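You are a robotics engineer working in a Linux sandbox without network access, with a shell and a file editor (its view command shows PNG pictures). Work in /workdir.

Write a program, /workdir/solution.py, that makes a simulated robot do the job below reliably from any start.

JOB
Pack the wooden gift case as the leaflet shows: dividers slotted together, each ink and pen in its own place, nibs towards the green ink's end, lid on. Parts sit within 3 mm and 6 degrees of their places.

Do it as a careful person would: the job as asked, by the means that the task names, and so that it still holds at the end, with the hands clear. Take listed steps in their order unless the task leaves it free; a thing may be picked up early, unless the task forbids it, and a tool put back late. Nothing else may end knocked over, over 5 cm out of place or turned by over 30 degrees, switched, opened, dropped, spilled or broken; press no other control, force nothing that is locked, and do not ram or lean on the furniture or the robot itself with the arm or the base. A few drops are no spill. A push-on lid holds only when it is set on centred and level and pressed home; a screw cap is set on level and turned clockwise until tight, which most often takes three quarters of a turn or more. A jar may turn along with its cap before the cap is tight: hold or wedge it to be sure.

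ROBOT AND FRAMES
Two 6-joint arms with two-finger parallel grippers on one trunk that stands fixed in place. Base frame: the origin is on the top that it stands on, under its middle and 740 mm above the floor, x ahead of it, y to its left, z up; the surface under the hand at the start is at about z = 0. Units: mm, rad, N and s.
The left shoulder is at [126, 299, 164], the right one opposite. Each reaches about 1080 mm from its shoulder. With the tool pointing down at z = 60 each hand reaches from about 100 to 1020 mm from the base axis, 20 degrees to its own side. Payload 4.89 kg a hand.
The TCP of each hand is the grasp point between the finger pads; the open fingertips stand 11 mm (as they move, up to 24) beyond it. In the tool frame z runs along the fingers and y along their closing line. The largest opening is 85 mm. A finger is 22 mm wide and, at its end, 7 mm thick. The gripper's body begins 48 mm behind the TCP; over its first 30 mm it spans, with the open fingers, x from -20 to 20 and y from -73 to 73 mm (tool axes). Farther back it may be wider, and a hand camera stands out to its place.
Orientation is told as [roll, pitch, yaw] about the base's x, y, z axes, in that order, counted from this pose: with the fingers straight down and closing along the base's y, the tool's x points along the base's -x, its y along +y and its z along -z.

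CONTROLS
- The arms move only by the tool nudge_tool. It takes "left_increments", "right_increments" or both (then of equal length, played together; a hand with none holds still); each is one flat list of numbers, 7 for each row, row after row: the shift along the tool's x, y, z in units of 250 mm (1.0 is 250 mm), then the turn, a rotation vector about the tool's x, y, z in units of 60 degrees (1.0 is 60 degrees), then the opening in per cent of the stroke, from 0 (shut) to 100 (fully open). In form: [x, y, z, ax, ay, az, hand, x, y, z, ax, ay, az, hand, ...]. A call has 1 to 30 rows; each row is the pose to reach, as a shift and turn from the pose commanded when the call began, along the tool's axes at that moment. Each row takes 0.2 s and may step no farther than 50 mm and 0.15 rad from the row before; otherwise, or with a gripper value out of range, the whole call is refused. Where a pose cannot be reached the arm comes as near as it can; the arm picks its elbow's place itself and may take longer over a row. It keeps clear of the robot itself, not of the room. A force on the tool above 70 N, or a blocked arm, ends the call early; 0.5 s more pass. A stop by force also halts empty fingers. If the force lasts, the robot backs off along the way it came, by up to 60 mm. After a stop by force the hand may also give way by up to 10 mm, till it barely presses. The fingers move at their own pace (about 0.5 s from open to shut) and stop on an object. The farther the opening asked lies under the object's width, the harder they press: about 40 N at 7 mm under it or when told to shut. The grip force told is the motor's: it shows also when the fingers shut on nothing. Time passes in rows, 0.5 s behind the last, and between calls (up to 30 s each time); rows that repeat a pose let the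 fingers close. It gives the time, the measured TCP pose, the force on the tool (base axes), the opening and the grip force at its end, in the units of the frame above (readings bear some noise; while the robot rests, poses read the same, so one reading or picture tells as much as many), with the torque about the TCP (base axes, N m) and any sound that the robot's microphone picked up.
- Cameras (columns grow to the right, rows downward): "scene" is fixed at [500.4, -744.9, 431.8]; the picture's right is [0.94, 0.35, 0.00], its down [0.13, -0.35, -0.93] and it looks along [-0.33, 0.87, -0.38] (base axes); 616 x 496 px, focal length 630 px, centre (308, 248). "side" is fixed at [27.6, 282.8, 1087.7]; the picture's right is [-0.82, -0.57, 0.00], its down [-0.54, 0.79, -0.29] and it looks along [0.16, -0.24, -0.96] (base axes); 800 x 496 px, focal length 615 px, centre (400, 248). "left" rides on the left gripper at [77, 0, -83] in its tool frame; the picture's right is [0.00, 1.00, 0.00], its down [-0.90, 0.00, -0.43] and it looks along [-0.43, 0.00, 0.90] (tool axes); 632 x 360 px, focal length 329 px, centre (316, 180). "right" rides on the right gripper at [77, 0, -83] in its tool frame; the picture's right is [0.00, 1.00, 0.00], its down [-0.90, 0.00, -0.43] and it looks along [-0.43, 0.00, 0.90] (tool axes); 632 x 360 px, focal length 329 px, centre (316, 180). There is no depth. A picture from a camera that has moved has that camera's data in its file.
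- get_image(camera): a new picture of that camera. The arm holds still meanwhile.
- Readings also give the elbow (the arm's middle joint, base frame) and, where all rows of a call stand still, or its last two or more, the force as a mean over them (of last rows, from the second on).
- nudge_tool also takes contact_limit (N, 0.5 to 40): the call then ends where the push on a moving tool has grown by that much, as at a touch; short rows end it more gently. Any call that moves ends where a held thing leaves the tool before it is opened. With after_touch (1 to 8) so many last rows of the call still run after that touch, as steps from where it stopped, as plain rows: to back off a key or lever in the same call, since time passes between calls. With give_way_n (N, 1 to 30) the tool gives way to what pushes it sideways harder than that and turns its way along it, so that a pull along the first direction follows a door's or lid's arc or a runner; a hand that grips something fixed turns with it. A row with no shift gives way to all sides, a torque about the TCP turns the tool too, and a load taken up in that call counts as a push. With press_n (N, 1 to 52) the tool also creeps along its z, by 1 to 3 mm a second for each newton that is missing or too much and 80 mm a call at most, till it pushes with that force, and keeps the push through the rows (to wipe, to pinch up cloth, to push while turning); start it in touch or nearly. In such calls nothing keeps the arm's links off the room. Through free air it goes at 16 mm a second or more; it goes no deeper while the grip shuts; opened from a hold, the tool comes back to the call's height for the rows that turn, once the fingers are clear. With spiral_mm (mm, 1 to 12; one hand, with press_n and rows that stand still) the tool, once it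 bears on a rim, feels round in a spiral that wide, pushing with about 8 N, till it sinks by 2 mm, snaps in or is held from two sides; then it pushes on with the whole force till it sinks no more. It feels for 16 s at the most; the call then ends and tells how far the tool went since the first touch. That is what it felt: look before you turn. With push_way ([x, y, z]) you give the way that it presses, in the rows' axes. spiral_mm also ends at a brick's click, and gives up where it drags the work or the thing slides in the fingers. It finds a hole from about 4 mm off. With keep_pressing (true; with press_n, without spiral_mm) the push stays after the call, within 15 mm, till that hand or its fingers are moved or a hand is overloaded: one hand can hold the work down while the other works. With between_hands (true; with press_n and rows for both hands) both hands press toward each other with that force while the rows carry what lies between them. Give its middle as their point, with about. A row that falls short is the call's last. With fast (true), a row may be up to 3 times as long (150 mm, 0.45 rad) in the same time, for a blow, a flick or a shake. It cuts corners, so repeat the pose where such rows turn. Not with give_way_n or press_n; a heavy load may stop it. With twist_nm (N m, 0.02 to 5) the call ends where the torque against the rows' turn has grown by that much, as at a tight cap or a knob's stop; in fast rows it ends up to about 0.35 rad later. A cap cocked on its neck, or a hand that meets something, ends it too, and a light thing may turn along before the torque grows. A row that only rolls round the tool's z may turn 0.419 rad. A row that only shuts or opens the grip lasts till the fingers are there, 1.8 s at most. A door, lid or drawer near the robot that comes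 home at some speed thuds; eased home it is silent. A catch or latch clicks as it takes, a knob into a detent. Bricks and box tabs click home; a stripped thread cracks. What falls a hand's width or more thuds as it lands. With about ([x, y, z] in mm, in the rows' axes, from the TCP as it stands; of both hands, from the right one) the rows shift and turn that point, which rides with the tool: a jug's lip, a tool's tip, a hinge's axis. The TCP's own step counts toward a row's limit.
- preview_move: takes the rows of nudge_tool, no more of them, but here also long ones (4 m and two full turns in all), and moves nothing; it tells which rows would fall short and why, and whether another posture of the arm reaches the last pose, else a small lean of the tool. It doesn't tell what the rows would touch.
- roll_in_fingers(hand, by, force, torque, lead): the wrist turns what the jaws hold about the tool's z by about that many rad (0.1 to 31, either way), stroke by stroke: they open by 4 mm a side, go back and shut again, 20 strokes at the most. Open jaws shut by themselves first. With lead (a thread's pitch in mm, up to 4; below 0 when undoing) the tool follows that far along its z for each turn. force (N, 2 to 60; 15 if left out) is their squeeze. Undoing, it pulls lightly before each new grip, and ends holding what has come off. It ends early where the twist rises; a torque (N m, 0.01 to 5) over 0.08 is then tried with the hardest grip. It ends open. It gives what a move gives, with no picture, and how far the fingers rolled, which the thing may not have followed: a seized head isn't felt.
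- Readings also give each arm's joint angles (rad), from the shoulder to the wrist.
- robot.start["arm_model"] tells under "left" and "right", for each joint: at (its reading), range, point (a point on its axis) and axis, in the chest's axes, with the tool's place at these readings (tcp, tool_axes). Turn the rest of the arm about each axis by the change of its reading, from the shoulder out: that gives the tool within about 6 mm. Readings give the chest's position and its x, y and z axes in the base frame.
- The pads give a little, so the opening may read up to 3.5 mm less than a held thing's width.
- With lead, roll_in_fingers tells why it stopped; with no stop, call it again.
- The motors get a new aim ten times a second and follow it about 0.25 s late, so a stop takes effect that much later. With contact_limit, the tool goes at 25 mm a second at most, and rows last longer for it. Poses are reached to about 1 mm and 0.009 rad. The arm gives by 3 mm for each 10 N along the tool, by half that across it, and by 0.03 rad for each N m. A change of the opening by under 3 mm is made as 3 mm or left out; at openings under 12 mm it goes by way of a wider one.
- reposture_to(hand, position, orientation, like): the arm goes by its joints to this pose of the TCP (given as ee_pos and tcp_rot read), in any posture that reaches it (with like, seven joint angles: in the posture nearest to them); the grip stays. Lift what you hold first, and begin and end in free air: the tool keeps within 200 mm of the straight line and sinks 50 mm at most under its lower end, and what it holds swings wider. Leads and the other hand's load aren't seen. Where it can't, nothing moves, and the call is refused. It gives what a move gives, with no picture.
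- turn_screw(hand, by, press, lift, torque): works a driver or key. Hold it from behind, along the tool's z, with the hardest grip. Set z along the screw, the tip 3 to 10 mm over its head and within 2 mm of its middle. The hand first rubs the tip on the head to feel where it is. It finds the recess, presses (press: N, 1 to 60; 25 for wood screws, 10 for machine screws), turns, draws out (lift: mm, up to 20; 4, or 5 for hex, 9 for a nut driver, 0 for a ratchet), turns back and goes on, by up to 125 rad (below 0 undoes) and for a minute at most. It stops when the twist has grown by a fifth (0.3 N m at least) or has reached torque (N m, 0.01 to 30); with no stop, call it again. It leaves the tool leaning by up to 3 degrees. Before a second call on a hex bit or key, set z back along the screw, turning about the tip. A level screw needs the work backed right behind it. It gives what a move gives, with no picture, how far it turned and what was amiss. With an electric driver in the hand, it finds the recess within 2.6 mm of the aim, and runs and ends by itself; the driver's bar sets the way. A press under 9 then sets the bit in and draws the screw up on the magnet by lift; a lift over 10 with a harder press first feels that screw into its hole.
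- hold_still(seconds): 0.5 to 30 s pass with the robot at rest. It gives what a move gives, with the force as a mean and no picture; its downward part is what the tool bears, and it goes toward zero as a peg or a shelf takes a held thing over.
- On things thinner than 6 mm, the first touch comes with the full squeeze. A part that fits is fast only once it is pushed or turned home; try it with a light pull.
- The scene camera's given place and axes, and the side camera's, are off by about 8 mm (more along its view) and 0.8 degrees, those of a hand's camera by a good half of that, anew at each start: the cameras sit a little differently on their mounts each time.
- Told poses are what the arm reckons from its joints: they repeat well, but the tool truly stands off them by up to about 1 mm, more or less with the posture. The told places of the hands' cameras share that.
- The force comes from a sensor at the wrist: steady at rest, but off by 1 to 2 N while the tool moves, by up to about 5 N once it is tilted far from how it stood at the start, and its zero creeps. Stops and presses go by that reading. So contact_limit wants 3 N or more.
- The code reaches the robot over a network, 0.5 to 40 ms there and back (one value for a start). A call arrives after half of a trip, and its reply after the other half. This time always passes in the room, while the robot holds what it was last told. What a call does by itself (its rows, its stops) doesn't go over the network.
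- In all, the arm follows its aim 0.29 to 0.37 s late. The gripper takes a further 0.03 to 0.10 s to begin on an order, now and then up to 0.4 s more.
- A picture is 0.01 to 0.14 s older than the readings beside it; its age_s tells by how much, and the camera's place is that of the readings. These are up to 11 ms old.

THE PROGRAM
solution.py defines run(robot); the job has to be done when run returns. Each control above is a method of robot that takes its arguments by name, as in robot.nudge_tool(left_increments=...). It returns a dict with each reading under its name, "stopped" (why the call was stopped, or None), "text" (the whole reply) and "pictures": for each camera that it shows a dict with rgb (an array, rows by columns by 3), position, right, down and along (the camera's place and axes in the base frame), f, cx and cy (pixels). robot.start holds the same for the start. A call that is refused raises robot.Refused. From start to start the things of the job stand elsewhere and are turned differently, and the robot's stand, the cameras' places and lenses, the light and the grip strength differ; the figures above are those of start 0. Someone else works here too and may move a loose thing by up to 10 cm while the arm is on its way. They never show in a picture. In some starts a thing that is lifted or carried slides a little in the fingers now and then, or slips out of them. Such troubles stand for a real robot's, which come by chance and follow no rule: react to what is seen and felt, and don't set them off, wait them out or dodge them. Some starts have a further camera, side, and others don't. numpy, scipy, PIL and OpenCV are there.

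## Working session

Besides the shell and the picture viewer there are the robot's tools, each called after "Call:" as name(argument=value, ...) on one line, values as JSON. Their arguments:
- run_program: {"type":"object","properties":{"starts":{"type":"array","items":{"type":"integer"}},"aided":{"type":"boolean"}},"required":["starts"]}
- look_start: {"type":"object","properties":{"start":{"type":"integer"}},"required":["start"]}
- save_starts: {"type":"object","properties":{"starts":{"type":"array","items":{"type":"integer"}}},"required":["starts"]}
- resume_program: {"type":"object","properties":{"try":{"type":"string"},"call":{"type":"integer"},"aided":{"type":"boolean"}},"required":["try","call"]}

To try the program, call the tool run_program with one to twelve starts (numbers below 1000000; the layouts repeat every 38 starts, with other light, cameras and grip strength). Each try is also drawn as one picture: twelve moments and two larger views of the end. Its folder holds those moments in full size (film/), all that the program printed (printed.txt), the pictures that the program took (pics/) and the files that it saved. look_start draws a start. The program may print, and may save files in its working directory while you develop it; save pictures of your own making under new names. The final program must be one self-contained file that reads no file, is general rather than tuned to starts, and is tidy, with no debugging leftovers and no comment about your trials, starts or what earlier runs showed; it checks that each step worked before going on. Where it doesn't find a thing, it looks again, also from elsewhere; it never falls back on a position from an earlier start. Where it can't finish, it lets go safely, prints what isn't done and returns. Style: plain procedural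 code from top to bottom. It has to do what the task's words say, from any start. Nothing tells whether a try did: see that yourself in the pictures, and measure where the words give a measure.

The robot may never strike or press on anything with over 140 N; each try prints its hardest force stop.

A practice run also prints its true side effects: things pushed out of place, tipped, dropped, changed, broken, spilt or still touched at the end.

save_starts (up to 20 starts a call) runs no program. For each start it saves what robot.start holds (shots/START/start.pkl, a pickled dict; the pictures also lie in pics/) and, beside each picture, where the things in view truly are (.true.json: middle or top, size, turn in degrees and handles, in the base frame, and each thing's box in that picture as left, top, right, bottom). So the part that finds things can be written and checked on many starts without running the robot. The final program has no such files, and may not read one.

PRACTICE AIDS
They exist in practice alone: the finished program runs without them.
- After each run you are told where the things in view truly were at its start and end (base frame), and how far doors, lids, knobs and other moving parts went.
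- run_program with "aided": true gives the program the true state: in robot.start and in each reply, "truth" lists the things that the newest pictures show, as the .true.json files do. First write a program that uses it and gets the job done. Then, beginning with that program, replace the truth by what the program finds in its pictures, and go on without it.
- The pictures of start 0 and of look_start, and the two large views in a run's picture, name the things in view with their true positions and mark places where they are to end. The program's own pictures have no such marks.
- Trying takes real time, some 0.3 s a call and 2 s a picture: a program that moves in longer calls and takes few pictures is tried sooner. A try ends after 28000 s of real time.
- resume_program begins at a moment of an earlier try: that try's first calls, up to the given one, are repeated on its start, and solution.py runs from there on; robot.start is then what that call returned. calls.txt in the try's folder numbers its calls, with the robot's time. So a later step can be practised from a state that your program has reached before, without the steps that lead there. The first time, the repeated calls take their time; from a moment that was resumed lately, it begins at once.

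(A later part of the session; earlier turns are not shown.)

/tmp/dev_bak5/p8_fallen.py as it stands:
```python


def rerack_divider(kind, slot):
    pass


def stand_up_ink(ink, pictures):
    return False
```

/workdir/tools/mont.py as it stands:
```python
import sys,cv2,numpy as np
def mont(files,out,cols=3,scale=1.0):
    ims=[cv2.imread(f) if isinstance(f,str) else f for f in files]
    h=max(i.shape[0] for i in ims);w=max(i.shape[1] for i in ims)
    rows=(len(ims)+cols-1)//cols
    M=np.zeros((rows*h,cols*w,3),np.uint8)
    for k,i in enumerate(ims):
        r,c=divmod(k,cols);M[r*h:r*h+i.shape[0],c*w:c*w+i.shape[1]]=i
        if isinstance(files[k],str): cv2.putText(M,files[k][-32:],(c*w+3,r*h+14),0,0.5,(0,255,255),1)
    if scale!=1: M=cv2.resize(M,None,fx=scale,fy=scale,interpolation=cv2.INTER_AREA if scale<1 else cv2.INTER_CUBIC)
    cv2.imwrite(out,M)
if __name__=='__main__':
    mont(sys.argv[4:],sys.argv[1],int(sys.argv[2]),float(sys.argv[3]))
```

```bash
cd /workdir && cat dev/p6_survey.py dev/p9_run.py dev/x_dbg.py dev/x_d.py dev/x_t3.py
```

```text
# ---------------------------------------------------------------- looking round

RACKED_TOP, SLOTS = 33.0, (-80, -40, 0, 40, 80)
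STATIONS = {"left": ((330, 330, 0.3), (330, 60, 0.0), (240, 100, 0.55), (260, -80, 0.3)),
            "right": ((350, -560, 0.7), (330, -380, 0.05), (280, -400, 0.3), (250, -120, 0.3), (200, -120, 0.6))}


def look_round(hand, shift=(0, 0)):
    """Pictures of this hand's side of the table from high above."""
    take_turn(hand)
    rise(hand)
    pictures = []
    for x, y, lean in STATIONS[hand]:
        axes = tool_axes(0, lean)
        pose = vec(x + shift[0], y + shift[1], 430) - axes @ CAMERA_AT, axes
        if clearance(hand, *pose, idle_balls(hand)) > 8 and try_travel(hand, *pose):
            pictures.append(take_picture(hand))
    return pictures


def without(picture, low, high, frame):
    """The picture with a block that has this frame masked out."""
    masked = Record(**vars(picture))
    masked.free = picture.free.copy()
    outline = project(picture, corners(low, high) @ frame[1].T + frame[0])
    cv2.fillConvexPoly(masked.free, cv2.convexHull(np.clip(outline, -3000, 3000).astype(np.int32)), 0)
    return masked


def frame_at(place, x=0.0, y=0.0, z=0.0, yaw=0.0):
    return to_base(place, vec(x, y, z)), about_z(place[2] + yaw)


def without_box(picture, box, place, margin=8.0):
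    return without(picture, np.append(-box.half - margin, 0), np.append(box.half + margin, box.top), frame_at(place))


def leaflet_balls(pictures):
    """Balls that cover the leaflet, a white board that leans back from a straight foot line."""
    middle, half, pitch = vec(620, 0, 0), vec(200, 480), 4.0
    white = 0
    for picture in pictures:
        pale = (picture.rgb.min(axis=2) > 0.8 * picture.rgb.max(axis=2)) & (picture.grey > 2.2 * np.percentile(picture.grey, 25))
        white = np.maximum(white, level_view(picture, pale * picture.free, middle, 0, half, pitch))
    patches = cv2.morphologyEx(cv2.morphologyEx(white, cv2.MORPH_CLOSE, np.ones((4, 4))), cv2.MORPH_OPEN, np.ones((20, 3)))
    wide = np.flatnonzero(patches.sum(axis=0) * pitch > 180)
    if len(wide) == 0:
        return NOTHING
    foot = wide[0] * pitch + middle[0] - half[0]
    span = np.flatnonzero(patches[:, wide[0]:wide[0] + 10].any(axis=1)) * pitch + middle[1] - half[1]
    return np.vstack([balls(vec(foot + 16, y, 0), vec(foot + 166, y, 235), 25, 10)
                      for y in np.linspace(span[0] + 10, span[-1] - 10, int(np.ptp(span) / 30) + 2)])


def calibrate(hand):
    """Finds how this hand's camera sits on its mount, from the case's rim seen from several sides."""
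    target = np.append(now.case[:2], CASE.top)
    best_viewer(target, 250, [hand])
    heading = np.arctan2(*(target - ARM_BASE[hand])[1::-1]) + SIDE[hand] * 0.3
    pictures = []
    for turn, distance, slant, aside in ((0, 280, 0.1, 0), (-1.5, 260, 0.1, 70), (-2.3, 210, 0.05, 0), (-0.7, 300, 0.3, -90),
                                         (0, 200, 0.2, 0), (0.7, 300, 0.3, 90), (1.5, 260, 0.1, -70), (2.3, 210, 0.25, 0)):
        picture = look_at(hand, target, distance, slant, heading + turn + vec(0, 0.3, -0.3), aside)
        if picture is not None:
            pictures.append(picture)
    if len(pictures) < 3:
        raise Trouble(f"the {hand} camera cannot see the case from enough sides")
    places = [now.case] + [place for place in (find_box([picture], CASE) for picture in pictures[:3]) if place is not None]
    fit = max((fit_box(pictures, CASE, place, (10, 6, 3, 2, 2), mount_too=True) for place in places), key=lambda fit: fit.share)
    if fit.share < 0.8:
        raise Trouble(f"the {hand} camera could not be measured against the case")
    now.mount_fault[hand], now.case = fit.fault, nearest_turn(fit.place, now.case)


def nearest_turn(place, earlier):
    """A box is the same after a half turn: keeps the yaw that it had before."""
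    return vec(place[0], place[1], earlier[2] + wrap(place[2] - earlier[2], np.pi))


def search(box, pictures, hands, known=()):
    """Finds a box in these pictures, else in new ones from other places."""
    for hand, shift in [(None, None)] + [(hand, shift) for shift in ((70, 60), (-30, -70)) for hand in hands]:
        if hand is not None:
            pictures = look_round(hand, shift)
        for other in known:
            pictures = [without_box(picture, *other) for picture in pictures]
        place = find_box(pictures, box)
        if place is not None:
            return place
    raise Trouble(f"the {box.name} was not found")


def track(picture, box, earlier):
    """A box's place in a picture, at or near where it was before; None if it is not seen well."""
    fit = refit_box([picture], box, earlier)
    if fit.share < 0.8 or fit.cover == 0:
        fits = [refit_box([picture], box, fit_box([picture], box, guess).place) for guess in box_guesses(picture, box)
                if np.hypot(*(guess - earlier)[:2]) < 150]
        fit = max([fit] + fits, key=lambda fit: fit.share * fit.cover)
    return nearest_turn(fit.place, earlier) if fit.share > 0.65 and fit.cover > 0.3 else None


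def look_for(hand, box, earlier, hide=lambda picture: picture, yaw=None, spot=0.0, slant=0.25, nearest=240):
    """Measures a box from above a spot on its y axis, from ever higher and from other sides until it shows well."""
    yaw = tool_angles(now.aim[hand][1])[0] if yaw is None else yaw
    for distance, turn in ((nearest, 0), (330, 0), (420, 0.8), (330, -1.6)):
        picture = look_at(hand, to_base(earlier, vec(0, spot, box.top)), distance, slant, yaw + turn + ROUND_ABOUT)
        place = None if picture is None else track(hide(picture), box, earlier)
        if place is not None and np.hypot(*(place - earlier)[:2]) < 30:
            return place, picture
        earlier = earlier if place is None else place
    raise Trouble(f"the {box.name} is not where it was")


def note_inks(pictures):
    """Notes where each bottle outside the case stands, from the picture that sees it most nearly from above."""
    sightings = [(np.hypot(*(cap.middle - picture.position)[:2]), cap) for picture in pictures for cap in find_caps(picture)
                 if np.any(np.abs(to_local(now.case, cap.middle)[:2]) > CASE.half + 8)]
    for _, cap in sorted(sightings, key=lambda sighting: -sighting[0]):
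        now.inks[ink_of(cap)] = cap.middle
    return {ink_of(cap) for _, cap in sightings}


def sort_rack(picture):
    """Which slot of the rack holds which kind of divider: the long ones are paler than the rack, the notched ones redder."""
    def greenness(across, height):
        points = [to_base(now.rack, vec(along, across, height)) for along in np.linspace(-70, 70, 40)]
        colour = colour_at(picture, np.array(points))
        return colour[1] / colour[0]

    rack = np.nanmedian([greenness(across, RACK.top) for across in (-94, -60, -20, 20, 60, 94)])
    shades = {across: greenness(across, RACKED_TOP) / rack for across in SLOTS}
    say(np.array(list(shades.values())))
    order = sorted(shades, key=shades.get)
    return {"long": sorted(order[3:]), "notched": sorted(order[:3])}


def survey(again):
    for hand in HANDS:
        rise(hand, 340)
    right, left = (look_round(hand, (30 * again, -40 * again)) for hand in ("right", "left"))
    now.case = search(CASE, left + right, HANDS)
    now.rack = search(RACK, left, HANDS)
    known = [(RACK, now.rack), (CASE, now.case)]
    now.rest, now.lid = search(REST, left, ["left"], known), search(LID, right + left, HANDS[::-1], known)
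    now.bounds = vec(now.rack[0] + 440, now.rack[1] + 570)
    now.tall_things = leaflet_balls([without_box(without_box(picture, CASE, now.case, 20), LID, now.lid, 20) for picture in left])
    for hand in HANDS:
        calibrate(hand)
    now.inks = {}
    note_inks(right + left)
    take_turn("left")
    now.rest, _ = look_for("left", REST, now.rest)
    now.rest[2] += np.pi * (to_local(now.rest, frame_at(now.rack)[0])[1] < 0)       # its y points to the rack
    now.rack, picture = look_for("left", RACK, now.rack)
    now.slots, now.racked = sort_rack(picture), set(SLOTS)


# ---------------------------------------------------------------- the job

TRIES = 7
STEPS = [("finding the things", survey)]
STEPS += [(f"long divider {k + 1}", set_divider, "long", k, 0, y, 0) for k, y in enumerate((32, -32))]
STEPS += [(f"notched divider {k + 1}", set_divider, "notched", k, x, 0, np.pi / 2) for k, x in enumerate((0, 44, -44))]
STEPS += [("blue pen", set_pen, 0), ("red pen", set_pen, 1)]
STEPS += [(f"{ink} ink", set_ink, ink, (-66, -22, 22, 66)[k % 4], 54 if k < 4 else -54) for k, ink in enumerate(INK_HUES)]
STEPS += [("checking the pens", lambda again: check_pens(PEN_ROWS)), ("lid", set_lid)]


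def set_down(hand, height):
    """Lowers the load until it bears, at the most to this height of the tool, and lets go of it."""
    position, axes = now.aim[hand]
    feel_way(hand, [(vec(position[0], position[1], height), axes)], 2, 10)
    let_go(hand, read(hand, "gripper_width") + 14)


def put_back(hand):
    rise(hand, 140)
    travel(hand, *raised(now.taken_from, HOVER))
    go(hand, *raised(now.taken_from, 30))
    set_down(hand, now.taken_from[0][2] - 6)


def free_hands(last_resort):
    """Puts what a hand still holds back where it came from; as a last resort, down where it is."""
    for hand in HANDS:
        if now.load[hand] is not None:
            succeeds("putting it back", put_back, hand)
        if now.load[hand] is not None and last_resort:
            succeeds("setting it down", set_down, hand, TIP_REACH + 5)
    return all(load is None for load in now.load.values())


def succeeds(name, action, *values):
    try:
        action(*values)
        return True
    except (Trouble, now.robot.Refused) as trouble:
        print(f"{name}: {trouble}")
        say("TROUBLE", name, trouble)
        return False


def carry_out(name, step, *values):
    now.lost_at = None
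    for attempt in range(TRIES):
        now.robot.tag = step.__name__; say("STEP", name) if attempt else None
        if free_hands(attempt > 1) and succeeds(name, step, *values, attempt > 0):
            return True
    return False


def run(robot):
    begin(robot)
    left_to_do = list(STEPS)
    while left_to_do and carry_out(*left_to_do[0]):
        left_to_do.pop(0)
    free_hands(True)
    for hand in HANDS:
        succeeds(f"parking the {hand} arm", park, hand)
    print("Not done: " + ", ".join(step[0] for step in left_to_do) if left_to_do else "The case is packed and closed.")

import pickle, time, json
def log(*a):
    with open('log.txt','a') as f: print(*a,file=f)
class Spy:
    def __init__(s, robot):
        s.r=robot; s.start=robot.start; s.Refused=robot.Refused; s.n=0; s.meta=[]; s.truth={}; s.tag=''; s.loud=False; s.hold=None; s.count_previews=True; s.pv=0
        s.note(robot.start)
    def note(s,r):
        t=r.get('truth')
        if t:
            s.last=t['things'] if isinstance(t,dict) else t
    def watch(s,r,h):
        if not r.get('truth'): return
        if r[h+'_gripper_force']<10: s.hold=None; return
        P=np.array(r[h+'_ee_pos']); R=Rotation.from_euler("xyz",r[h+'_tcp_rot']).as_matrix()@FINGERS_DOWN
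        c=[k for k in s.last if 'case' not in k['name'] and 'centre' in k and (s.hold is None or k['name']==s.hold[0])]
        if not c: return
        k=min(c,key=lambda k:np.linalg.norm(np.array(k['centre'])-P)); o=(np.array(k['centre'])-P)@R
        if s.hold is None:
            if np.linalg.norm(o)<45: s.hold=(k['name'],o)
        elif np.linalg.norm(o-s.hold[1])>2.0:
            log(f"  SLID #{s.n} {k['name']} {np.round(o-s.hold[1],1)} tilt {k['tilt']} z {P[2]:.0f} w {r[h+'_gripper_width']}"); s.hold=(k['name'],o)
    def __getattr__(s,name):
        def call(**k):
            s.n+=name!='preview_move' or s.count_previews
            r=getattr(s.r,name)(**k); s.note(r)
            if name=='nudge_tool': s.watch(r,'left' if 'left_increments' in k else 'right')
            if name=='nudge_tool' and 'out of reach' in r['text']: log('REACH',s.n,r['text'][r['text'].index('out of reach'):][:200].replace('\n',' '))
            if name=='preview_move' and (s.pv<1 or 'row ' in r['text'] and 'short' in r['text']): s.pv+=1; log('PREVIEW',s.n,r['text'][:400].replace('\n',' '))
            if name=='get_image':
                import copy
                state={a:copy.deepcopy(b) for a,b in vars(now).items() if a not in('robot','reading','pictures')}
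                s.meta.append(dict(n=s.n,hand=k['camera'],tag=s.tag,reading={a:b for a,b in now.reading.items() if a not in('pictures','truth')},
                                   state=state,truth=getattr(s,'last',None),shot={a:b for a,b in r['pictures'][k['camera']].items() if a!='rgb'}))
                pickle.dump(s.meta,open('meta.pk','wb'))
            elif name=='nudge_tool' and (s.loud or r['stopped'] and 'as was asked' not in r['stopped'] or r.get('sound')):
                h='left' if 'left_increments' in k else 'right'
                log(f"  #{s.n} {h[0]} p{np.round(r[h+'_ee_pos'],1)} F{np.round(r[h+'_force'],1)} M{np.round(r[h+'_moment'],2)} w{r[h+'_gripper_width']} g{r[h+'_gripper_force']} {(r['stopped'] or '')[:90]} {r.get('sound') or ''}")
            return r
        return call
def say(*a):
    log(f'[{now.robot.n} {now.reading["clock"]:.0f}s]',*[np.round(x,2) if isinstance(x,(np.ndarray,float)) else x for x in a])
def snap(hand,tag):
    old=now.robot.tag; now.robot.tag=tag; p=take_picture(hand); now.robot.tag=old; return p
def restore(robot,d,n):
    robot=Spy(robot); m=[m for m in pickle.load(open(f'/workdir/runs/{d}/meta.pk','rb')) if m['n']<=n][-1]
    vars(now).update(m['state']); now.robot=robot; now.reading=m['reading'] if m['n']==n else robot.start; robot.n=n
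    if m['n']!=n: now.aim={h:tool_pose(h) for h in HANDS}
    return robot,m
_pick=pick_up; _carry=carry_out
rng=np.random.default_rng(); DROP=[]
def pick_up(plan,frame,width,shape,slack=2.0):
    held=_pick(plan,frame,width,shape,slack); hand=plan.hand; P,R=now.aim[hand]
    if not DROP or slack>2: return held
    DROP.clear(); now.load[hand]=None
    if width>10:
        d=unit(np.append(now.case[:2]-P[:2],0)); poses=[(P+d*35*k,R) for k in (1,2,3)]
        rows=as_rows((P,R),poses[:1],0)+as_rows((P,R),poses[1:],width+20); now.reading=now.robot.nudge_tool(**{hand+'_increments':rows}); now.aim[hand]=poses[-1]
    else:
        go(hand,P+R[:,1]*rng.choice([-1,1])*rng.uniform(3,9)-UP*rng.uniform(0,20),R@turned(rng.normal(0,0.03,3)))
    set_jaws(hand,width+20); now.lost_at=now.aim[hand][0]
    raise Slipped('DROPPED on purpose')
def carry_out(name,*a):
    DROP[:]=[1]*('divider' in name or 'ink' in name); ok=_carry(name,*a); say('DONE' if ok else 'TROUBLE FAILED',name); return ok
STEPS[:]=STEPS[:6]
_run=run
def run(robot):
    _run(Spy(robot)); say('END')
_run=run
def run(robot):
    _run(Spy(robot)); say('END')
```

```bash
cd /workdir && cat dev/p7_task.py
```

```text
# ---------------------------------------------------------------- handling

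SHELF = 34.5            # the top of the dividers in the case
CASE_FLOOR, KNOB_TOP = 5.5, 52.0
PEN_HEIGHT, PEN_OPENING, PEN_MARK, PEN_ROWS = 30.2, 12.4, 0.06, (12.5, -12.5)
SPINS = np.radians(np.arange(0, 360, 20))
BOTTLE_BALLS = balls(vec(0, 0, -35), vec(0, 0, -20), 19, 2)
LID_BALLS = np.vstack([balls(vec(-80, -68, -35) * [side, side, 1], vec(80 * way, -68 * way, -35), 18, 7)
                       for side in (-1, 1) for way in (-1, 1)])
LEANS = (0, 0.15, -0.15, 0.3, -0.3, 0.45, -0.45, 0.6, -0.6)


def shifted(frame, along=0.0, across=0.0, up=0.0):
    return frame[0] + frame[1] @ vec(along, across, up), frame[1]


def hover(hand, pose, opening):
    rise(hand)
    now.opening[hand] = opening
    travel(hand, *raised(pose, HOVER))


def pick_up(plan, frame, width, shape, slack=2.0):
    """Grips the item that has this frame and lifts it. Gives its frame as the hand sees it."""
    hand, pose = plan.hand, tool_for(plan.held, frame)
    go(hand, *raised(pose, 20))
    if feel_way(hand, [pose], 4, 6) > slack:
        raise Trouble("the fingers met something on their way down")
    if abs(set_jaws(hand, 0) - width) > 3.5:
        set_jaws(hand, width + 16)
        raise Trouble("the fingers did not get hold of it")
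    held = held_as(hand, frame)[0] * [1, 0, 1], plan.held[1]
    now.load[hand], now.taken_from = moved_balls(shape, held), now.aim[hand]
    glide(hand, line(pose, raised(pose, 12), 4) + line(raised(pose, 12), raised(pose, HOVER), 22))
    return held


def let_go(hand, opening):
    now.load[hand] = None
    set_jaws(hand, opening)
    pose = now.aim[hand]
    glide(hand, line(pose, raised(pose, 24), 8) + line(raised(pose, 24), raised(pose, HOVER)))


def check_case(hand, hide):
    """Measures the case anew from where the hand is, or from higher up if too little of it shows from there."""
    fit = refit_box([hide(take_picture(hand))], CASE, now.case)
    say("case", to_local(now.case, np.append(fit.place[:2], 0))[:2], 1000 * (fit.place[2] - now.case[2]), fit.share, fit.cover)
    if fit.share > 0.7 and fit.cover > 0.2:
        now.case = fit.place
    else:
        now.case, _ = look_for(hand, CASE, now.case, hide)


def bring_over(hand, held, seat, low, high, height=HOVER):
    """Carries the load, a block from low to high, over its seat and measures the case from there."""
    travel(hand, *raised(tool_for(held, seat()), height))
    check_case(hand, lambda picture: without(picture, low, high, frame_of(hand, held)))
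    pose = raised(tool_for(held, seat()), height)
    if np.linalg.norm(pose[0] - now.aim[hand][0]) > 6:
        travel(hand, *pose)
    return tool_for(held, seat())


def level_on_liner(hand, held, seat, across):
    """Sets a divider down on one side of the liner. That levels it and tells how deep it hangs in the fingers."""
    middle = (seat[0] - np.append(now.case[:2], 0)) @ seat[1][:, 1]
    poses = [tool_for(held, shifted(seat, 0, side * across - middle, LINER_TOP + DIVIDER_HEIGHT - SHELF)) for side in (-1, 1)]
    pose = max(poses, key=lambda pose: min(clearance(hand, *pose, idle_balls(hand)), 10) - np.linalg.norm(pose[0] - seat[0]) / 50)
    travel(hand, *raised(pose, 30))
    for _ in range(3):      # a divider that has turned in the fingers touches early, with one end
        short = feel_way(hand, [raised(pose, -6)], 2.5, 8) - 6
        if short < 1:
            break
    held = held_as(hand, raised(frame_of(hand, held), -short))[0], held[1]
    go(hand, *raised(now.aim[hand], 20), step=7)
    say("touch", short)
    if short < -4:
        raise Trouble("the divider did not touch the liner")
    return held


def slide_in(hand, held, seat, half):
    """Lowers a divider into its grooves, dips its near end and draws that against the wall, so that the far end clears."""
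    corner = vec(-half, 0, -DIVIDER_HEIGHT)

    def pose(inward, height, tilt):
        axes = seat[1] @ turned([0, -tilt, 0])
        return tool_for(held, (seat[0] + seat[1] @ (corner + [inward, 0, height]) - axes @ corner, axes))

    go(hand, *pose(1.2, 34, 0))
    if feel_way(hand, [pose(1.2, 26.5, 0), pose(1.4, 20, 0.036)], 1.3, 10) < 2:
        feel_way(hand, [pose(-2.4, 20, 0.036)], 0.8, 4)
        wall = (tool_pose(hand)[0] - pose(0, 20, 0.036)[0]) @ seat[1][:, 0] - 0.3
        say("wall", wall)
        feel_way(hand, [pose(wall, 15, 0.036), pose(wall, 10, 0), pose(wall, -2.5, 0)], 1.3, 12)
    return frame_of(hand, held)[0][2] - seat[0][2]


def racked_divider(kind, slot):
    """The frame of the divider that stands in this slot of the rack."""
    hand = best_viewer(frame_at(now.rack, 0, slot)[0], 285)
    now.opening[hand] = 85
    now.rack, picture = look_for(hand, RACK, now.rack, spot=slot, slant=0.08, nearest=285)
    shift = divider_shift(picture, kind, frame_at(now.rack, 0, slot, RACKED_TOP))
    say("end", shift)
    if shift is None:
        raise Trouble("it does not stand in its slot of the rack")
    return frame_at(now.rack, shift, slot, RACKED_TOP)


def take_standing_divider(kind, frame, grips, seats):
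    """Takes a divider by its top. Gives the plan for seating it, and its frame in the hand."""
    sources = [frame, (frame[0], frame[1] @ about_z(np.pi))]
    plan = plan_move(grips, sources, seats)
    say(kind, plan.hand, plan.heading, plan.cost, tool_angles(plan.held[1].T)[1])
    hover(plan.hand, tool_for(plan.held, sources[plan.source]), 26)
    return plan, pick_up(plan, sources[plan.source], 4, divider_balls(kind))


def set_divider(kind, number, x, y, yaw, again):
    half, slot = DIVIDERS[kind].half, now.slots[kind][number]
    now.racked.discard(slot)
    grips = [(10 * abs(lean), grip(72 - half, -9, -19, lean)) for lean in LEANS]
    seats = [frame_at(now.case, x, y, SHELF, yaw + turn) for turn in (0, np.pi)]
    taken = take_fallen_divider(kind, slot, grips, seats) if again else None
    plan, held = taken or take_standing_divider(kind, racked_divider(kind, slot), grips, seats)
    hand = plan.hand

    def seat():
        return frame_at(now.case, x, y, SHELF, yaw + np.pi * plan.goal)

    block = vec(-half - 5, -4, -DIVIDER_HEIGHT), vec(half + 5, 4, 2)
    bring_over(hand, held, seat, *block)
    for allowance in (0, -2, 2):        # the divider may have slid along the fingers
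        held = level_on_liner(hand, held, seat(), DIVIDERS[kind].liner)
        bring_over(hand, held, seat, *block, height=48)
        short = slide_in(hand, held, shifted(seat(), allowance), half)
        say("short", short)
        if short < 2:
            return let_go(hand, 16)
        go(hand, *raised(now.aim[hand], 60), step=6)
    raise Trouble("it does not go down into its grooves")


def divider_balls(kind):
    return balls(vec(10 - DIVIDERS[kind].half, 0, -15), vec(DIVIDERS[kind].half - 10, 0, -15), 12, 9)


def pen_views(hand, frame):
    """Two pictures of a pen that has about this frame, with its length across them."""
    across = np.arctan2(frame[1][1, 1], frame[1][0, 1])
    yaws = across + vec(0, np.pi, 0.4, -0.4, np.pi + 0.4, np.pi - 0.4)
    pictures = [look_at(hand, frame[0], distance, slant, sorted(yaws, key=lambda yaw: np.cos(yaw - tool_angles(now.aim[hand][1])[0]) < 0))
                for distance, slant in ((185, 0.05), (205, 0.3))]
    if not any(pictures):
        raise Trouble("the pen cannot be looked at")
    return [picture for picture in pictures if picture is not None]


def pen_seat(y):
    return frame_at(now.case, -0.5, y, PEN_HEIGHT)


def straighten_pen(hand, held, found, seat):
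    """Pinches a pen in the case with the very fingertips, which clear the dividers, and slides it to its place."""
    feel_way(hand, [tool_for(held, found)], 1.5, 4)
    set_jaws(hand, 0)
    position, axes = tool_for(held, seat)
    go(hand, vec(position[0], position[1], now.aim[hand][0][2]), axes, step=1.5)
    let_go(hand, PEN_OPENING)


def check_pens(places):
    """Measures the pens in the case and moves those that have rolled or slid to the middle of their notches."""
    for _ in range(4):
        hand = best_viewer(pen_seat(0)[0], 170)
        now.opening[hand] = 85
        pictures = pen_views(hand, pen_seat(0))
        fit = refit_box(pictures, CASE, now.case)
        if fit.share < 0.65:
            now.case, _ = look_for(hand, CASE, now.case)
            continue
        now.case = fit.place
        found = {y: find_pen(pictures, np.append(pen_seat(y)[0][:2], now.case[2]), PEN_HEIGHT, vec(10, 5),
                             np.radians(np.arange(-4, 4.1, 0.5))) for y in places}
        say("pens", [(round(float(mark), 3), to_local(now.case, np.append(place[:2], 0))[:2].round(1).tolist()) for mark, place in found.values()], [to_local(now.case, np.array(k["centre"])).round(1).tolist() for k in now.robot.last if "gift pen" in k["name"]])
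        if min(mark for mark, _ in found.values()) < PEN_MARK:
            raise Trouble("a pen is not seen in its notches")
        off = [y for y, (_, place) in found.items() if np.hypot(*(place - pen_seat(y)[0])[:2]) > 1.5]
        if not off:
            return
        for y in off:
            frame = np.append(found[y][1][:2], PEN_HEIGHT), pen_seat(y)[1]
            along = -22 - to_local(now.case, frame[0])[0] / 2
            plan = plan_move([(10 * abs(lean), grip(along, 0, -2, lean, yaw)) for lean in LEANS[:3] for yaw in (0, np.pi)],
                             [frame], [pen_seat(y)])
            hover(plan.hand, tool_for(plan.held, frame), PEN_OPENING)
            go(plan.hand, *raised(tool_for(plan.held, frame), 14))
            straighten_pen(plan.hand, plan.held, frame, pen_seat(y))
    raise Trouble("a pen does not stay in the middle of its notches")


def carry_pen(source, y):
    grips = [(10 * abs(lean) + cost, grip(along, 0, -13, lean, yaw)) for lean in LEANS[:3] for yaw in (0, np.pi)
             for cost, along in ((0, -17), (3, 15.5)) if abs(to_local(now.rest, shifted(source, along)[0])[0]) < 29]
    inward = y - 1.8 * np.sign(y)       # there the fingers can open beside the long divider
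    plan = plan_move(grips, [source], [pen_seat(y)])
    hand = plan.hand
    hover(hand, tool_for(plan.held, source), 24)
    held = pick_up(plan, source, 7, balls(vec(-75, 0, 0), vec(75, 0, 0), 6, 12))
    pose = bring_over(hand, held, lambda: pen_seat(inward), vec(-84, -8, -15), vec(84, 8, 7))
    go(hand, *raised(pose, 22))
    short = feel_way(hand, [raised(pose, -2.5)], 1.2, 3.5) - 2.5
    say("short", short, read(hand, "gripper_width"))
    now.load[hand] = None
    set_jaws(hand, PEN_OPENING)
    held = held[0] - 11 * held[1][:, 2], held[1]
    go(hand, *raised(tool_for(held, pen_seat(inward)), 1.5), step=4)
    straighten_pen(hand, held, pen_seat(inward), pen_seat(y))


def set_pen(number, again):
    """The pens are of clear glass and look alike, so they are told by their order on the rest."""
    hand = best_viewer(np.append(now.rest[:2], 23), 170, ["left"])
    if again:
        now.rest, _ = look_for(hand, REST, now.rest)
    middle = frame_at(now.rest, 0, (22, -22)[number], 23)
    now.opening[hand] = 85
    pictures = pen_views(hand, middle)
    marks = [find_pen(pictures, vec(*middle[0][:2], now.rest[2] + turn), 23, vec(45, 16), np.radians(np.arange(-12, 12.1, 0.5)))
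             for turn in (0, np.pi)]
    mark, place = max(marks, key=lambda found: found[0])
    say("pen", marks[0][0], marks[1][0], place)
    if mark > PEN_MARK:
        carry_pen(frame_at(place, z=23), PEN_ROWS[number])
    check_pens(PEN_ROWS[:number + 1])


def stands_in_case(picture, x, y):
    seat = to_base(now.case, vec(x, y, CASE_FLOOR + CAP_TOP))
    cap = fit_cap(picture, seat, 5)
    say("cap", None if cap is None else to_local(now.case, cap.middle) - [x, y, 0])
    return cap is not None and np.linalg.norm(cap.middle - seat) < 3


def find_ink(ink):
    """Looks for a bottle round where it was last seen or held, and then all over the table."""
    for spot in [place * [1, 1, 0] for place in (now.lost_at, now.inks.get(ink)) if place is not None]:
        picture = look_at(best_viewer(spot, 300), spot, 300)
        if picture is not None and (ink in note_inks([picture]) or stand_up_ink(ink, [picture])):
            return
    for shift in ((0, 0), (70, 60)):
        for hand in HANDS[::-1]:
            pictures = look_round(hand, shift)
            if ink in note_inks(pictures) or stand_up_ink(ink, pictures):
                return
    raise Trouble("it was not found")


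def set_ink(ink, x, y, again):
    if again:
        now.case, picture = look_for(best_viewer(frame_at(now.case)[0], 240), CASE, now.case)
        if stands_in_case(picture, x, y):
            return
    if again or ink not in now.inks:
        find_ink(ink)
    others = np.array([NOTHING[0, :3]] + [place for name, place in now.inks.items() if name != ink])
    sources = [(now.inks[ink], about_z(spin)) for spin in SPINS]
    spaces = [cdist([shifted(frame, 0, side)[0] for side in (-29, 29)], others).min() for frame in sources]
    sources = [frame for frame, space in zip(sources, spaces) if space >= min(24, max(spaces))]
    grips = [(10 * abs(lean), grip(0, -6, -14, lean)) for lean in LEANS]
    plan = plan_move(grips, sources, [frame_at(now.case, x, y, CASE_FLOOR + CAP_TOP, spin) for spin in SPINS])
    hand, source = plan.hand, sources[plan.source]
    say(ink, hand, plan.heading, plan.cost, tool_angles(plan.held[1].T)[1])
    hover(hand, tool_for(plan.held, source), 44)
    for height in (HOVER, 22):
        go(hand, *raised(tool_for(plan.held, source), height))
        if ink not in note_inks([take_picture(hand)]) or np.linalg.norm(now.inks[ink] - source[0]) > 12:
            raise Trouble("it is not where it was seen before")
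        source = now.inks[ink], source[1]
    held = pick_up(plan, source, 21.5, BOTTLE_BALLS)
    pose = bring_over(hand, held, lambda: frame_at(now.case, x, y, CASE_FLOOR + CAP_TOP, SPINS[plan.goal]),
                      vec(-22, -22, -64), vec(22, 22, 0))
    go(hand, *raised(pose, 44))
    short = feel_way(hand, [raised(pose, -2.5)], 2.0, 6) - 2.5
    say("short", short)
    if short > 15:
        raise Trouble("it does not go down into its place")
    let_go(hand, 34)
    if not stands_in_case(take_picture(hand), x, y):
        raise Trouble("it is not seen in its place")
    del now.inks[ink]


def knob_frames(place, height):
    return [frame_at(place, z=height + KNOB_TOP, yaw=turn) for turn in (0, np.pi)]


def knob_grips(middle, lowest):
    return [(10 * abs(lean) + abs(wrap(yaw, np.pi / 2)), grip(0, middle, lowest, lean, yaw))
            for lean in LEANS[:5] for yaw in np.radians([0, 45, 90, 135])]


def carry_lid():
    plan = plan_move(knob_grips(-7, -16), knob_frames(now.lid, 0), knob_frames(now.case, CASE.top))
    hand = plan.hand

    def source():
        return knob_frames(now.lid, 0)[plan.source]

    def seat():
        return knob_frames(now.case, CASE.top)[plan.goal]

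    now.opening[hand] = 44
    now.case, _ = look_for(hand, CASE, now.case, yaw=tool_angles(tool_for(plan.held, seat())[1])[0])
    now.lid, _ = look_for(hand, LID, now.lid, yaw=tool_angles(tool_for(plan.held, source())[1])[0])
    say("lid", hand, plan.heading, plan.cost, tool_angles(plan.held[1].T))
    hover(hand, tool_for(plan.held, source()), 44)
    fit = refit_box([take_picture(hand)], LID, now.lid)
    say("lid", fit.place - now.lid, fit.share, fit.cover)
    if fit.share < 0.6 or np.hypot(*(fit.place - now.lid)[:2]) > 2:
        raise Trouble("it is not where it was seen before")
    pose = tool_for(pick_up(plan, source(), 22, LID_BALLS), seat())
    travel(hand, *raised(pose, HOVER - 25))
    go(hand, *raised(pose, 24))
    short = feel_way(hand, [raised(pose, -4)], 1.2, 12) - 4
    say("short", short)
    if not -2.5 < short < 15:
        raise Trouble("it does not come down on the case")
    let_go(hand, 40)


def set_lid(again):
    """Carries the lid to the case unless it lies there already, presses it home and takes it off if it stays high."""
    if not (again and now.lost_at is not None and np.hypot(*(now.lost_at - now.case)[:2]) < 20):
        carry_lid()
    seats = knob_frames(now.case, CASE.top)
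    plan = plan_move(knob_grips(0, 0), seats, seats)
    pose = tool_for(plan.held, seats[plan.source])
    hover(plan.hand, pose, 0)
    go(plan.hand, *raised(pose, 16))
    short = feel_way(plan.hand, [raised(pose, -12)], 1.2, 20) - 12
    say("press", short, read(plan.hand, "force"))
    let_go(plan.hand, 0)
    if short > 2.5:
        plan = plan_move(knob_grips(-7, -14), seats, knob_frames(now.lid, 0))
        hover(plan.hand, tool_for(plan.held, seats[plan.source]), 60)
        now.taken_from = tool_for(pick_up(plan, raised(seats[plan.source], short), 22, LID_BALLS), knob_frames(now.lid, 0)[plan.goal])
    if not -4 < short <= 2.5:
        now.lost_at = None
        raise Trouble("it does not sit level on the case")
```

```bash
cd /workdir && cat dev/p8_fallen.py; cat tools/env.py tools/ed.py tools/sumr.sh
```

```text
# ---------------------------------------------------------------- taking up what has fallen over
# One hand pinches the lying thing from above and passes it to the other, which takes it as it is to stand.

MEETINGS = [(vec(x, y, 250), spin) for spin in (0, 0.4, -0.4, 0.8, -0.8) for x in (330, 270, 390) for y in (0, 80, -80)]


def ground(points):
    """How high the things that are known to stand on the table reach at these points."""
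    blocks = [(now.case, (0, 0), CASE.half, LINER_TOP), (now.lid, (0, 0), LID.half, LID.top),
              (now.rack, (0, 0), RACK.half, RACK.top), (now.rest, (0, 0), REST.half, REST.top)]
    blocks += [(now.rack, (0, slot), (92, 3), RACKED_TOP) for slot in now.racked]
    blocks += [(now.rest, (48 * side, 0), (5, 50), 28) for side in (-1, 1)]
    blocks += [(now.rest, (0, 22 * side), (110, 6), 28) for side in (-1, 1)]
    blocks += [(vec(0, 0, 0), place[:2], BOTTLE_RADIUS, CAP_TOP) for place in now.inks.values()]
    blocks += [(vec(0, 0, 0), place[:2], 70, 200) for place in (*ARM_BASE.values(), POLE[0])]
    return np.max([top * np.all(np.abs(to_local(place, points)[:, :2] - middle) < half, axis=1)
                   for place, middle, half, top in blocks], axis=0)


def fingers_fit(frame, size, along):
    """Whether the fingers have room on both sides of a lying thing; size is half its length, width and height."""
    spots = np.array([[along + x, side * (size[1] + out), 6 * (out > 14) - size[2] / 2]
                      for x in (-12, -4, 4, 12) for side in (-1, 1) for out in (2, 6, 10, 14, 17, 21)])
    spots = frame[0] + spots @ frame[1].T
    return np.all(ground(spots) < spots[:, 2] + 3)


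def heading_of(frame):
    return np.arctan2(frame[1][1, 0], frame[1][0, 0])


def way_clear(frame, size, alongs):
    """The shortest lengthwise shift that takes a lying thing over level ground to where the fingers fit,
    and whether they have room to push it there from behind."""
    def runs_into_something(low, high, width, step):
        points = frame[0] + step + np.mgrid[low:high:40j, -width:width:6j, -size[2]:-size[2]:1j].reshape(3, -1).T @ frame[1].T
        return np.any(ground(points) > points[:, 2] + 5)

    ways = []
    for way in (-1, 1):
        run, behind = 0, True
        for shift in way * np.arange(0, 130, 4):
            step = shift * about_z(heading_of(frame))[:, 0]
            behind = behind and not runs_into_something(-way * size[0], -way * (size[0] + 30), 7, step)
            if runs_into_something(-size[0], size[0], 0.8 * size[1], step):
                break
            run = run + 1 if any(fingers_fit((frame[0] + step, frame[1]), size, along) for along in alongs) else 0
            if run == 3:
                ways.append((abs(shift) - 60 * behind, shift, behind))
                break
    if not ways:
        raise Trouble("it lies where the fingers have no room")
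    return min(ways)[1:]


def push_clear(frame, size, alongs):
    """Pushes a lying thing out from between its neighbours with the shut fingertips, from behind or else from on top."""
    shift, behind = way_clear(frame, size, alongs)
    spot = (size[0] + 17, -size[2] / 2) if behind else (size[0] / 2, size[2])
    start = shifted(frame, -np.sign(shift) * spot[0], 0, spot[1])[0], about_z(heading_of(frame))
    end = shifted(start, shift + 6 * np.sign(shift) if behind else 1.6 * shift)      # on top they also slide over it
    say("push", shift, behind)
    plan = plan_move([(10 * abs(lean), grip(0, 0, 0, lean, yaw)) for lean in LEANS for yaw in (0, np.pi)], [start], [end])
    pose = tool_for(plan.held, start)
    hover(plan.hand, pose, 0)
    go(plan.hand, *raised(pose, 25))
    short = feel_way(plan.hand, [raised(pose, -6)], 2, 5) - 6
    say("behind", short, read(plan.hand, "force"))
    if short < (2 if behind else 10):
        go(plan.hand, *raised(now.aim[plan.hand], 0.8 if behind else -1.5))
        feel_way(plan.hand, [(now.aim[plan.hand][0] + end[0] - start[0], pose[1])], 4, 12)
    let_go(plan.hand, 0)


def backed(pose, distance=120.0):
    return pose[0] - distance * pose[1][:, 2], pose[1]


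def choose_meeting(giver, given, taken):
    """The best poses at which both hands hold one thing, each leaning in from its own side, with these grips."""
    hands, best = (giver, other_hand(giver)), Record(cost=np.inf)
    down, apart = unit(given[1][2] + taken[1][2]), unit(given[1][2] - taken[1][2])
    for point, spin in MEETINGS:
        way = about_z(spin) @ vec(0, -SIDE[giver], 0)
        frame = point, np.column_stack([-UP, way, np.cross(way, UP)]) @ np.array([down, apart, np.cross(down, apart)])
        poses = tool_for(given, frame), tool_for(taken, frame)
        shapes = [arm_shape(hand, *pose) for hand, pose in zip(hands, poses)]
        if None not in shapes and gap(shapes[0].gripper, shapes[1].gripper) > 15:
            room, mark = np.min([ease(hand, backed(pose, distance), all_balls(other)[:-len(HAND_BALLS)])
                                 for hand, pose, other in zip(hands, poses, shapes[::-1]) for distance in (0, 60, 120)], axis=0)
            if room > 3 and (25 - mark) / 4 < best.cost:
                best = Record(cost=(25 - mark) / 4, giver=giver, taken=taken, poses=poses)
    return best


def hand_over(meeting, given, width, shape):
    """Passes a thing to the other hand, where it is this wide. Gives its frame as that hand then sees it."""
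    giver, taker, taken, (giving, taking) = meeting.giver, other_hand(meeting.giver), meeting.taken, meeting.poses
    take_turn(taker)
    now.opening[taker] = width + 45
    travel(taker, *backed(taking))
    travel(giver, *giving)
    taking = tool_for(taken, frame_of(giver, given))
    go(taker, *backed(taking, 40), step=20)
    if feel_way(taker, [taking], 4, 8) > 2 or abs(set_jaws(taker, 0) - width) > 3.5:
        set_jaws(taker, width + 45)
        go(taker, *backed(taking), step=20)
        park(taker)
        raise Trouble(f"the {taker} hand could not take it over")
    held = held_as(taker, frame_of(giver, given))[0] * [1, 0, 1], taken[1]
    now.load[giver], now.load[taker] = None, moved_balls(shape, held)
    set_jaws(giver, read(giver, "gripper_width") + 16)
    go(giver, *backed(giving), step=15)
    return held


def within(outer, inner):
    """A frame that is given within another one, as seen from where that one is given."""
    return outer[0] + outer[1] @ inner[0], outer[1] @ inner[1]


def take_lying(frame, size, holds, grips, goals, width, shape):
    """Takes up a lying thing so that it can go to one of the goals. Gives the plan for that and its frame in the hand.
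    Each hold is a place along it to pinch, and the frame that it has for standing, seen from its lying frame."""
    free = [(along, standing) for along, standing in holds if fingers_fit(frame, size, along)]
    if not free:
        push_clear(frame, size, [along for along, _ in holds])
        raise Trouble("it had to be pushed clear of its neighbours")
    options = []
    for giver in HANDS:
        second = choose_move(grips, goals, goals, [other_hand(giver)])
        for (along, standing), yaw in product(free, (0, np.pi)):
            pinches = [(15 * abs(lean), grip(along, 0, -7 - size[2] / 2, lean, yaw)) for lean in LEANS]
            first = choose_move(pinches, [frame], [frame], [giver])
            if first.cost + second.cost < np.inf:
                options.append((first, choose_meeting(giver, within(first.held, standing), second.held), second, standing))
    options = [(sum(plan.cost for plan in option[:3]), *option) for option in options if option[1].cost < np.inf]
    if not options:
        raise Trouble("it lies where the hands cannot take it up")
    _, first, meeting, second, standing = min(options, key=lambda option: option[0])
    say("take", first.hand, first.cost, meeting.cost, second.cost, tool_angles(first.held[1].T)[1], tool_angles(second.held[1].T)[1])
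    take_turn(first.hand, first.heading)
    hover(first.hand, tool_for(first.held, frame), 2 * size[1] + 12)
    given = within(pick_up(first, frame, 2 * size[1], moved_balls(shape, standing), slack=7), standing)
    held = hand_over(meeting, given, width, shape)
    now.taken_from = tool_for(held, goals[second.goal])
    take_turn(second.hand, second.heading)
    return second, held


def take_fallen_divider(kind, slot, grips, seats):
    """Looks from three sides for a divider that has fallen, and takes it up; None if none is seen."""
    target = (frame_at(now.rack, 0, slot)[0] if now.lost_at is None else now.lost_at) * [1, 1, 0] + RACK.top * UP
    hand, half = best_viewer(target, 280), DIVIDERS[kind].half
    now.opening[hand], yaw = 85, tool_angles(now.aim[hand][1])[0]
    pictures = [look_at(hand, target, 280, slant, yaw + turn + ROUND_ABOUT) for turn, slant in ((0, 0.05), (1.5, 0.4), (-1.5, 0.4))]
    pictures = [picture for picture in pictures if picture is not None]
    for other in now.racked:
        pictures = [without(picture, vec(-92, -3, RACK.top), vec(92, 3, RACKED_TOP + 1), frame_at(now.rack, 0, other))
                    for picture in pictures]
    say("truth", [(to_local(now.rack, np.array(k["centre"])).round().tolist(), round(wrap(k["yaw"] - np.degrees(now.rack[2]), 180)), k["tilt"]) for k in now.robot.last if kind in k["name"] and np.hypot(*(np.array(k["centre"]) - target)[:2]) < 60])
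    frame = find_lying_divider(pictures, kind, target)
    if frame is None:
        frame = find_standing_divider([without_box(picture, CASE, now.case, 2) for picture in pictures], kind, slot)
        return frame and take_standing_divider(kind, frame, grips, seats)
    roll = np.arcsin(frame[1][2, 1])
    say("lies", to_local(now.rack, frame[0]), np.degrees(heading_of(frame) - now.rack[2]), frame[1][2])
    now.lost_at, frame = frame[0], (frame[0], frame[1] @ turned([-roll * (abs(roll) < 0.2), 0, 0]))
    holds = [(end * (half - 13), (vec(0, DIVIDER_HEIGHT / 2, 0), np.array([[end, 0, 0], [0, 0, 1], [0, -end, 0]]))) for end in (-1, 1)]
    plan, held = take_lying(frame, vec(half, DIVIDER_HEIGHT / 2, 2), holds, grips, seats, 4, divider_balls(kind))
    homes = [tool_for(held, frame_at(now.rack, 0, slot, RACKED_TOP, turn)) for turn in (0, np.pi)]
    now.taken_from, now.lost_at = max(homes, key=lambda pose: clearance(plan.hand, *pose)), None
    return plan, held


def stand_up_ink(ink, pictures):
    """Looks for this bottle lying on the table and stands it on a free spot. Tells whether it was found."""
    sightings = sorted((find_lying_bottle(picture, ink, below(picture), 300) for picture in pictures), key=lambda found: -found[0])
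    for mark, frame in sightings[:2]:
        picture = look_at(best_viewer(frame[0], 220), frame[0], 220, 0) if mark > 0.3 else None
        mark, frame = (0, None) if picture is None else find_lying_bottle(picture, ink, frame[0], 90)
        if mark > 0.5:
            break
    else:
        return False
    now.lost_at, _ = frame[0], now.inks.pop(ink, None)
    say("lies", frame[0], np.degrees(heading_of(frame)), [(k["centre"], k["yaw"], k["tilt"]) for k in now.robot.last if ink + " ink" in k["name"]])
    spots = sorted((vec(x, y, CAP_TOP) for x in range(200, 480, 20) for y in range(-300, 200, 20)),
                   key=lambda spot: np.hypot(spot[0] - 340, spot[1] + 60))
    spots = [spot for spot in spots if not ground(spot + np.vstack([25 * CIRCLE, 50 * CIRCLE])).any()][:30:3]
    goals = [(spot, about_z(spin)) for spot in spots for spin in SPINS[::3]]
    holds = [(-11, (vec(CAP_TOP / 2, 0, 0), np.array([[0, 0, 1], [0, -1, 0], [1, 0, 0]])))]
    plan, _ = take_lying(frame, vec(CAP_TOP / 2, BOTTLE_RADIUS, BOTTLE_RADIUS), holds, [(0, grip(0, -5, -11, 0))], goals, 21.5, BOTTLE_BALLS)
    put_back(plan.hand)
    now.inks[ink], now.lost_at = goals[plan.goal][0], None
    return True
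import sys,pickle,glob,json,os
sys.path.insert(0,'/workdir/tools')
for f in sorted(glob.glob('/workdir/dev/p[0-9]*.py')): exec(compile(open(f).read(),f,'exec'))
now.refused={h:[] for h in HANDS}; now.mount_fault={}; now.tall_things=NOTHING; now.load=dict.fromkeys(HANDS); now.low_things=58; now.bounds=vec(900,1100)
from mont import mont
def load(f,hand=None):
    p,r=pickle.load(open(f,'rb'))[:2]
    if hand is None:
        hand=min(HANDS,key=lambda h:np.linalg.norm(np.array(r[h+'_ee_pos'])-p['position']))
    q=as_picture(p,hand,r[hand+'_gripper_width']); q.reading=r; q.name=os.path.basename(f); return q
def pview(p,o,u,v,ur,vr,s,grid=10,gain=1.0):
    U,V=np.meshgrid(np.arange(ur[0],ur[1],1/s),np.arange(vr[1],vr[0],-1/s))
    X=np.array(o,float)+U[...,None]*np.array(u,float)+V[...,None]*np.array(v,float)
    q=project(p,X).astype(np.float32)
    im=np.clip(cv2.remap(p.rgb[:,:,::-1].copy(),q[...,0],q[...,1],cv2.INTER_CUBIC),0,255)
    im=(255*(im/255.)**(1/gain)).astype(np.uint8)
    if grid:
        ov=im.copy(); T=[]
        for a in np.arange(np.ceil(ur[0]/grid)*grid,ur[1],grid):
            x=int(round((a-ur[0])*s)); cv2.line(ov,(x,0),(x,im.shape[0]),(0,255,0),1); T.append((f'{a:g}',(x+2,10)))
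        for a in np.arange(np.ceil(vr[0]/grid)*grid,vr[1],grid):
            y=int(round((vr[1]-a)*s)); cv2.line(ov,(0,y),(im.shape[1],y),(0,255,0),1); T.append((f'{a:g}',(2,y-2)))
        im=cv2.addWeighted(im,.75,ov,.25,0)
        for t,o in T: cv2.putText(im,t,o,0,.35,(0,255,255),1)
    return im
def u8(p): return np.ascontiguousarray(np.clip(p.rgb[:,:,::-1],0,255).astype(np.uint8))
def draw(im,p,pts,col,fault=None,s=1):
    for q in project(p,np.asarray(pts),fault): cv2.circle(im,(int(round((q[0]+.5)*s-.5)),int(round((q[1]+.5)*s-.5))),1,col,-1)
    return im
def run_pics(d):
    files=sorted((f for f in glob.glob(d+'/pics/*.png') if not os.path.basename(f).startswith('000')),key=lambda f:int(os.path.basename(f).split('_')[0]))
    return [Record(**m,file=f) for m,f in zip(pickle.load(open(d+'/meta.pk','rb')),files)]
def pic_of(m,state=True):
    shot=dict(m.shot); shot['rgb']=cv2.imread(m.file)[:,:,::-1]
    if state: vars(now).update(m.state); now.reading=m.reading
    return as_picture(shot,m.hand,m.reading[m.hand+'_gripper_width'])
def label(im,t): cv2.putText(im,t,(4,14),0,.5,(0,255,255),1); return im
def say(*a): pass
def drops(kind,runs):
    for d in runs:
        M=[m for m in run_pics(d) if m.tag.startswith('dropped '+kind)]
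        for t in dict.fromkeys(m.tag for m in M): yield d,t,[m for m in M if m.tag==t]
DROPRUNS=sorted(glob.glob('/workdir/runs/01[78]_*'))
def sub(f,a,b,new):
    f='/workdir/dev/'+f; s=open(f).read(); i=s.index(a); j=s.index(b,i) if b else len(s); open(f,'w').write(s[:i]+new+s[j:])
def rep(f,a,b):
    f='/workdir/dev/'+f; s=open(f).read(); assert s.count(a)==1,(f,a,s.count(a)); open(f,'w').write(s.replace(a,b))
#!/bin/sh
# usage: sumr.sh RUN [pattern]
for d in $(ls -d runs/$1_start* | sort -V); do echo "== $d"; grep -hE "${2:-TROUBLE|DROP|SLID|REACH|^  #}" $d/log.txt 2>/dev/null | cut -c1-${3:-170}; done
```

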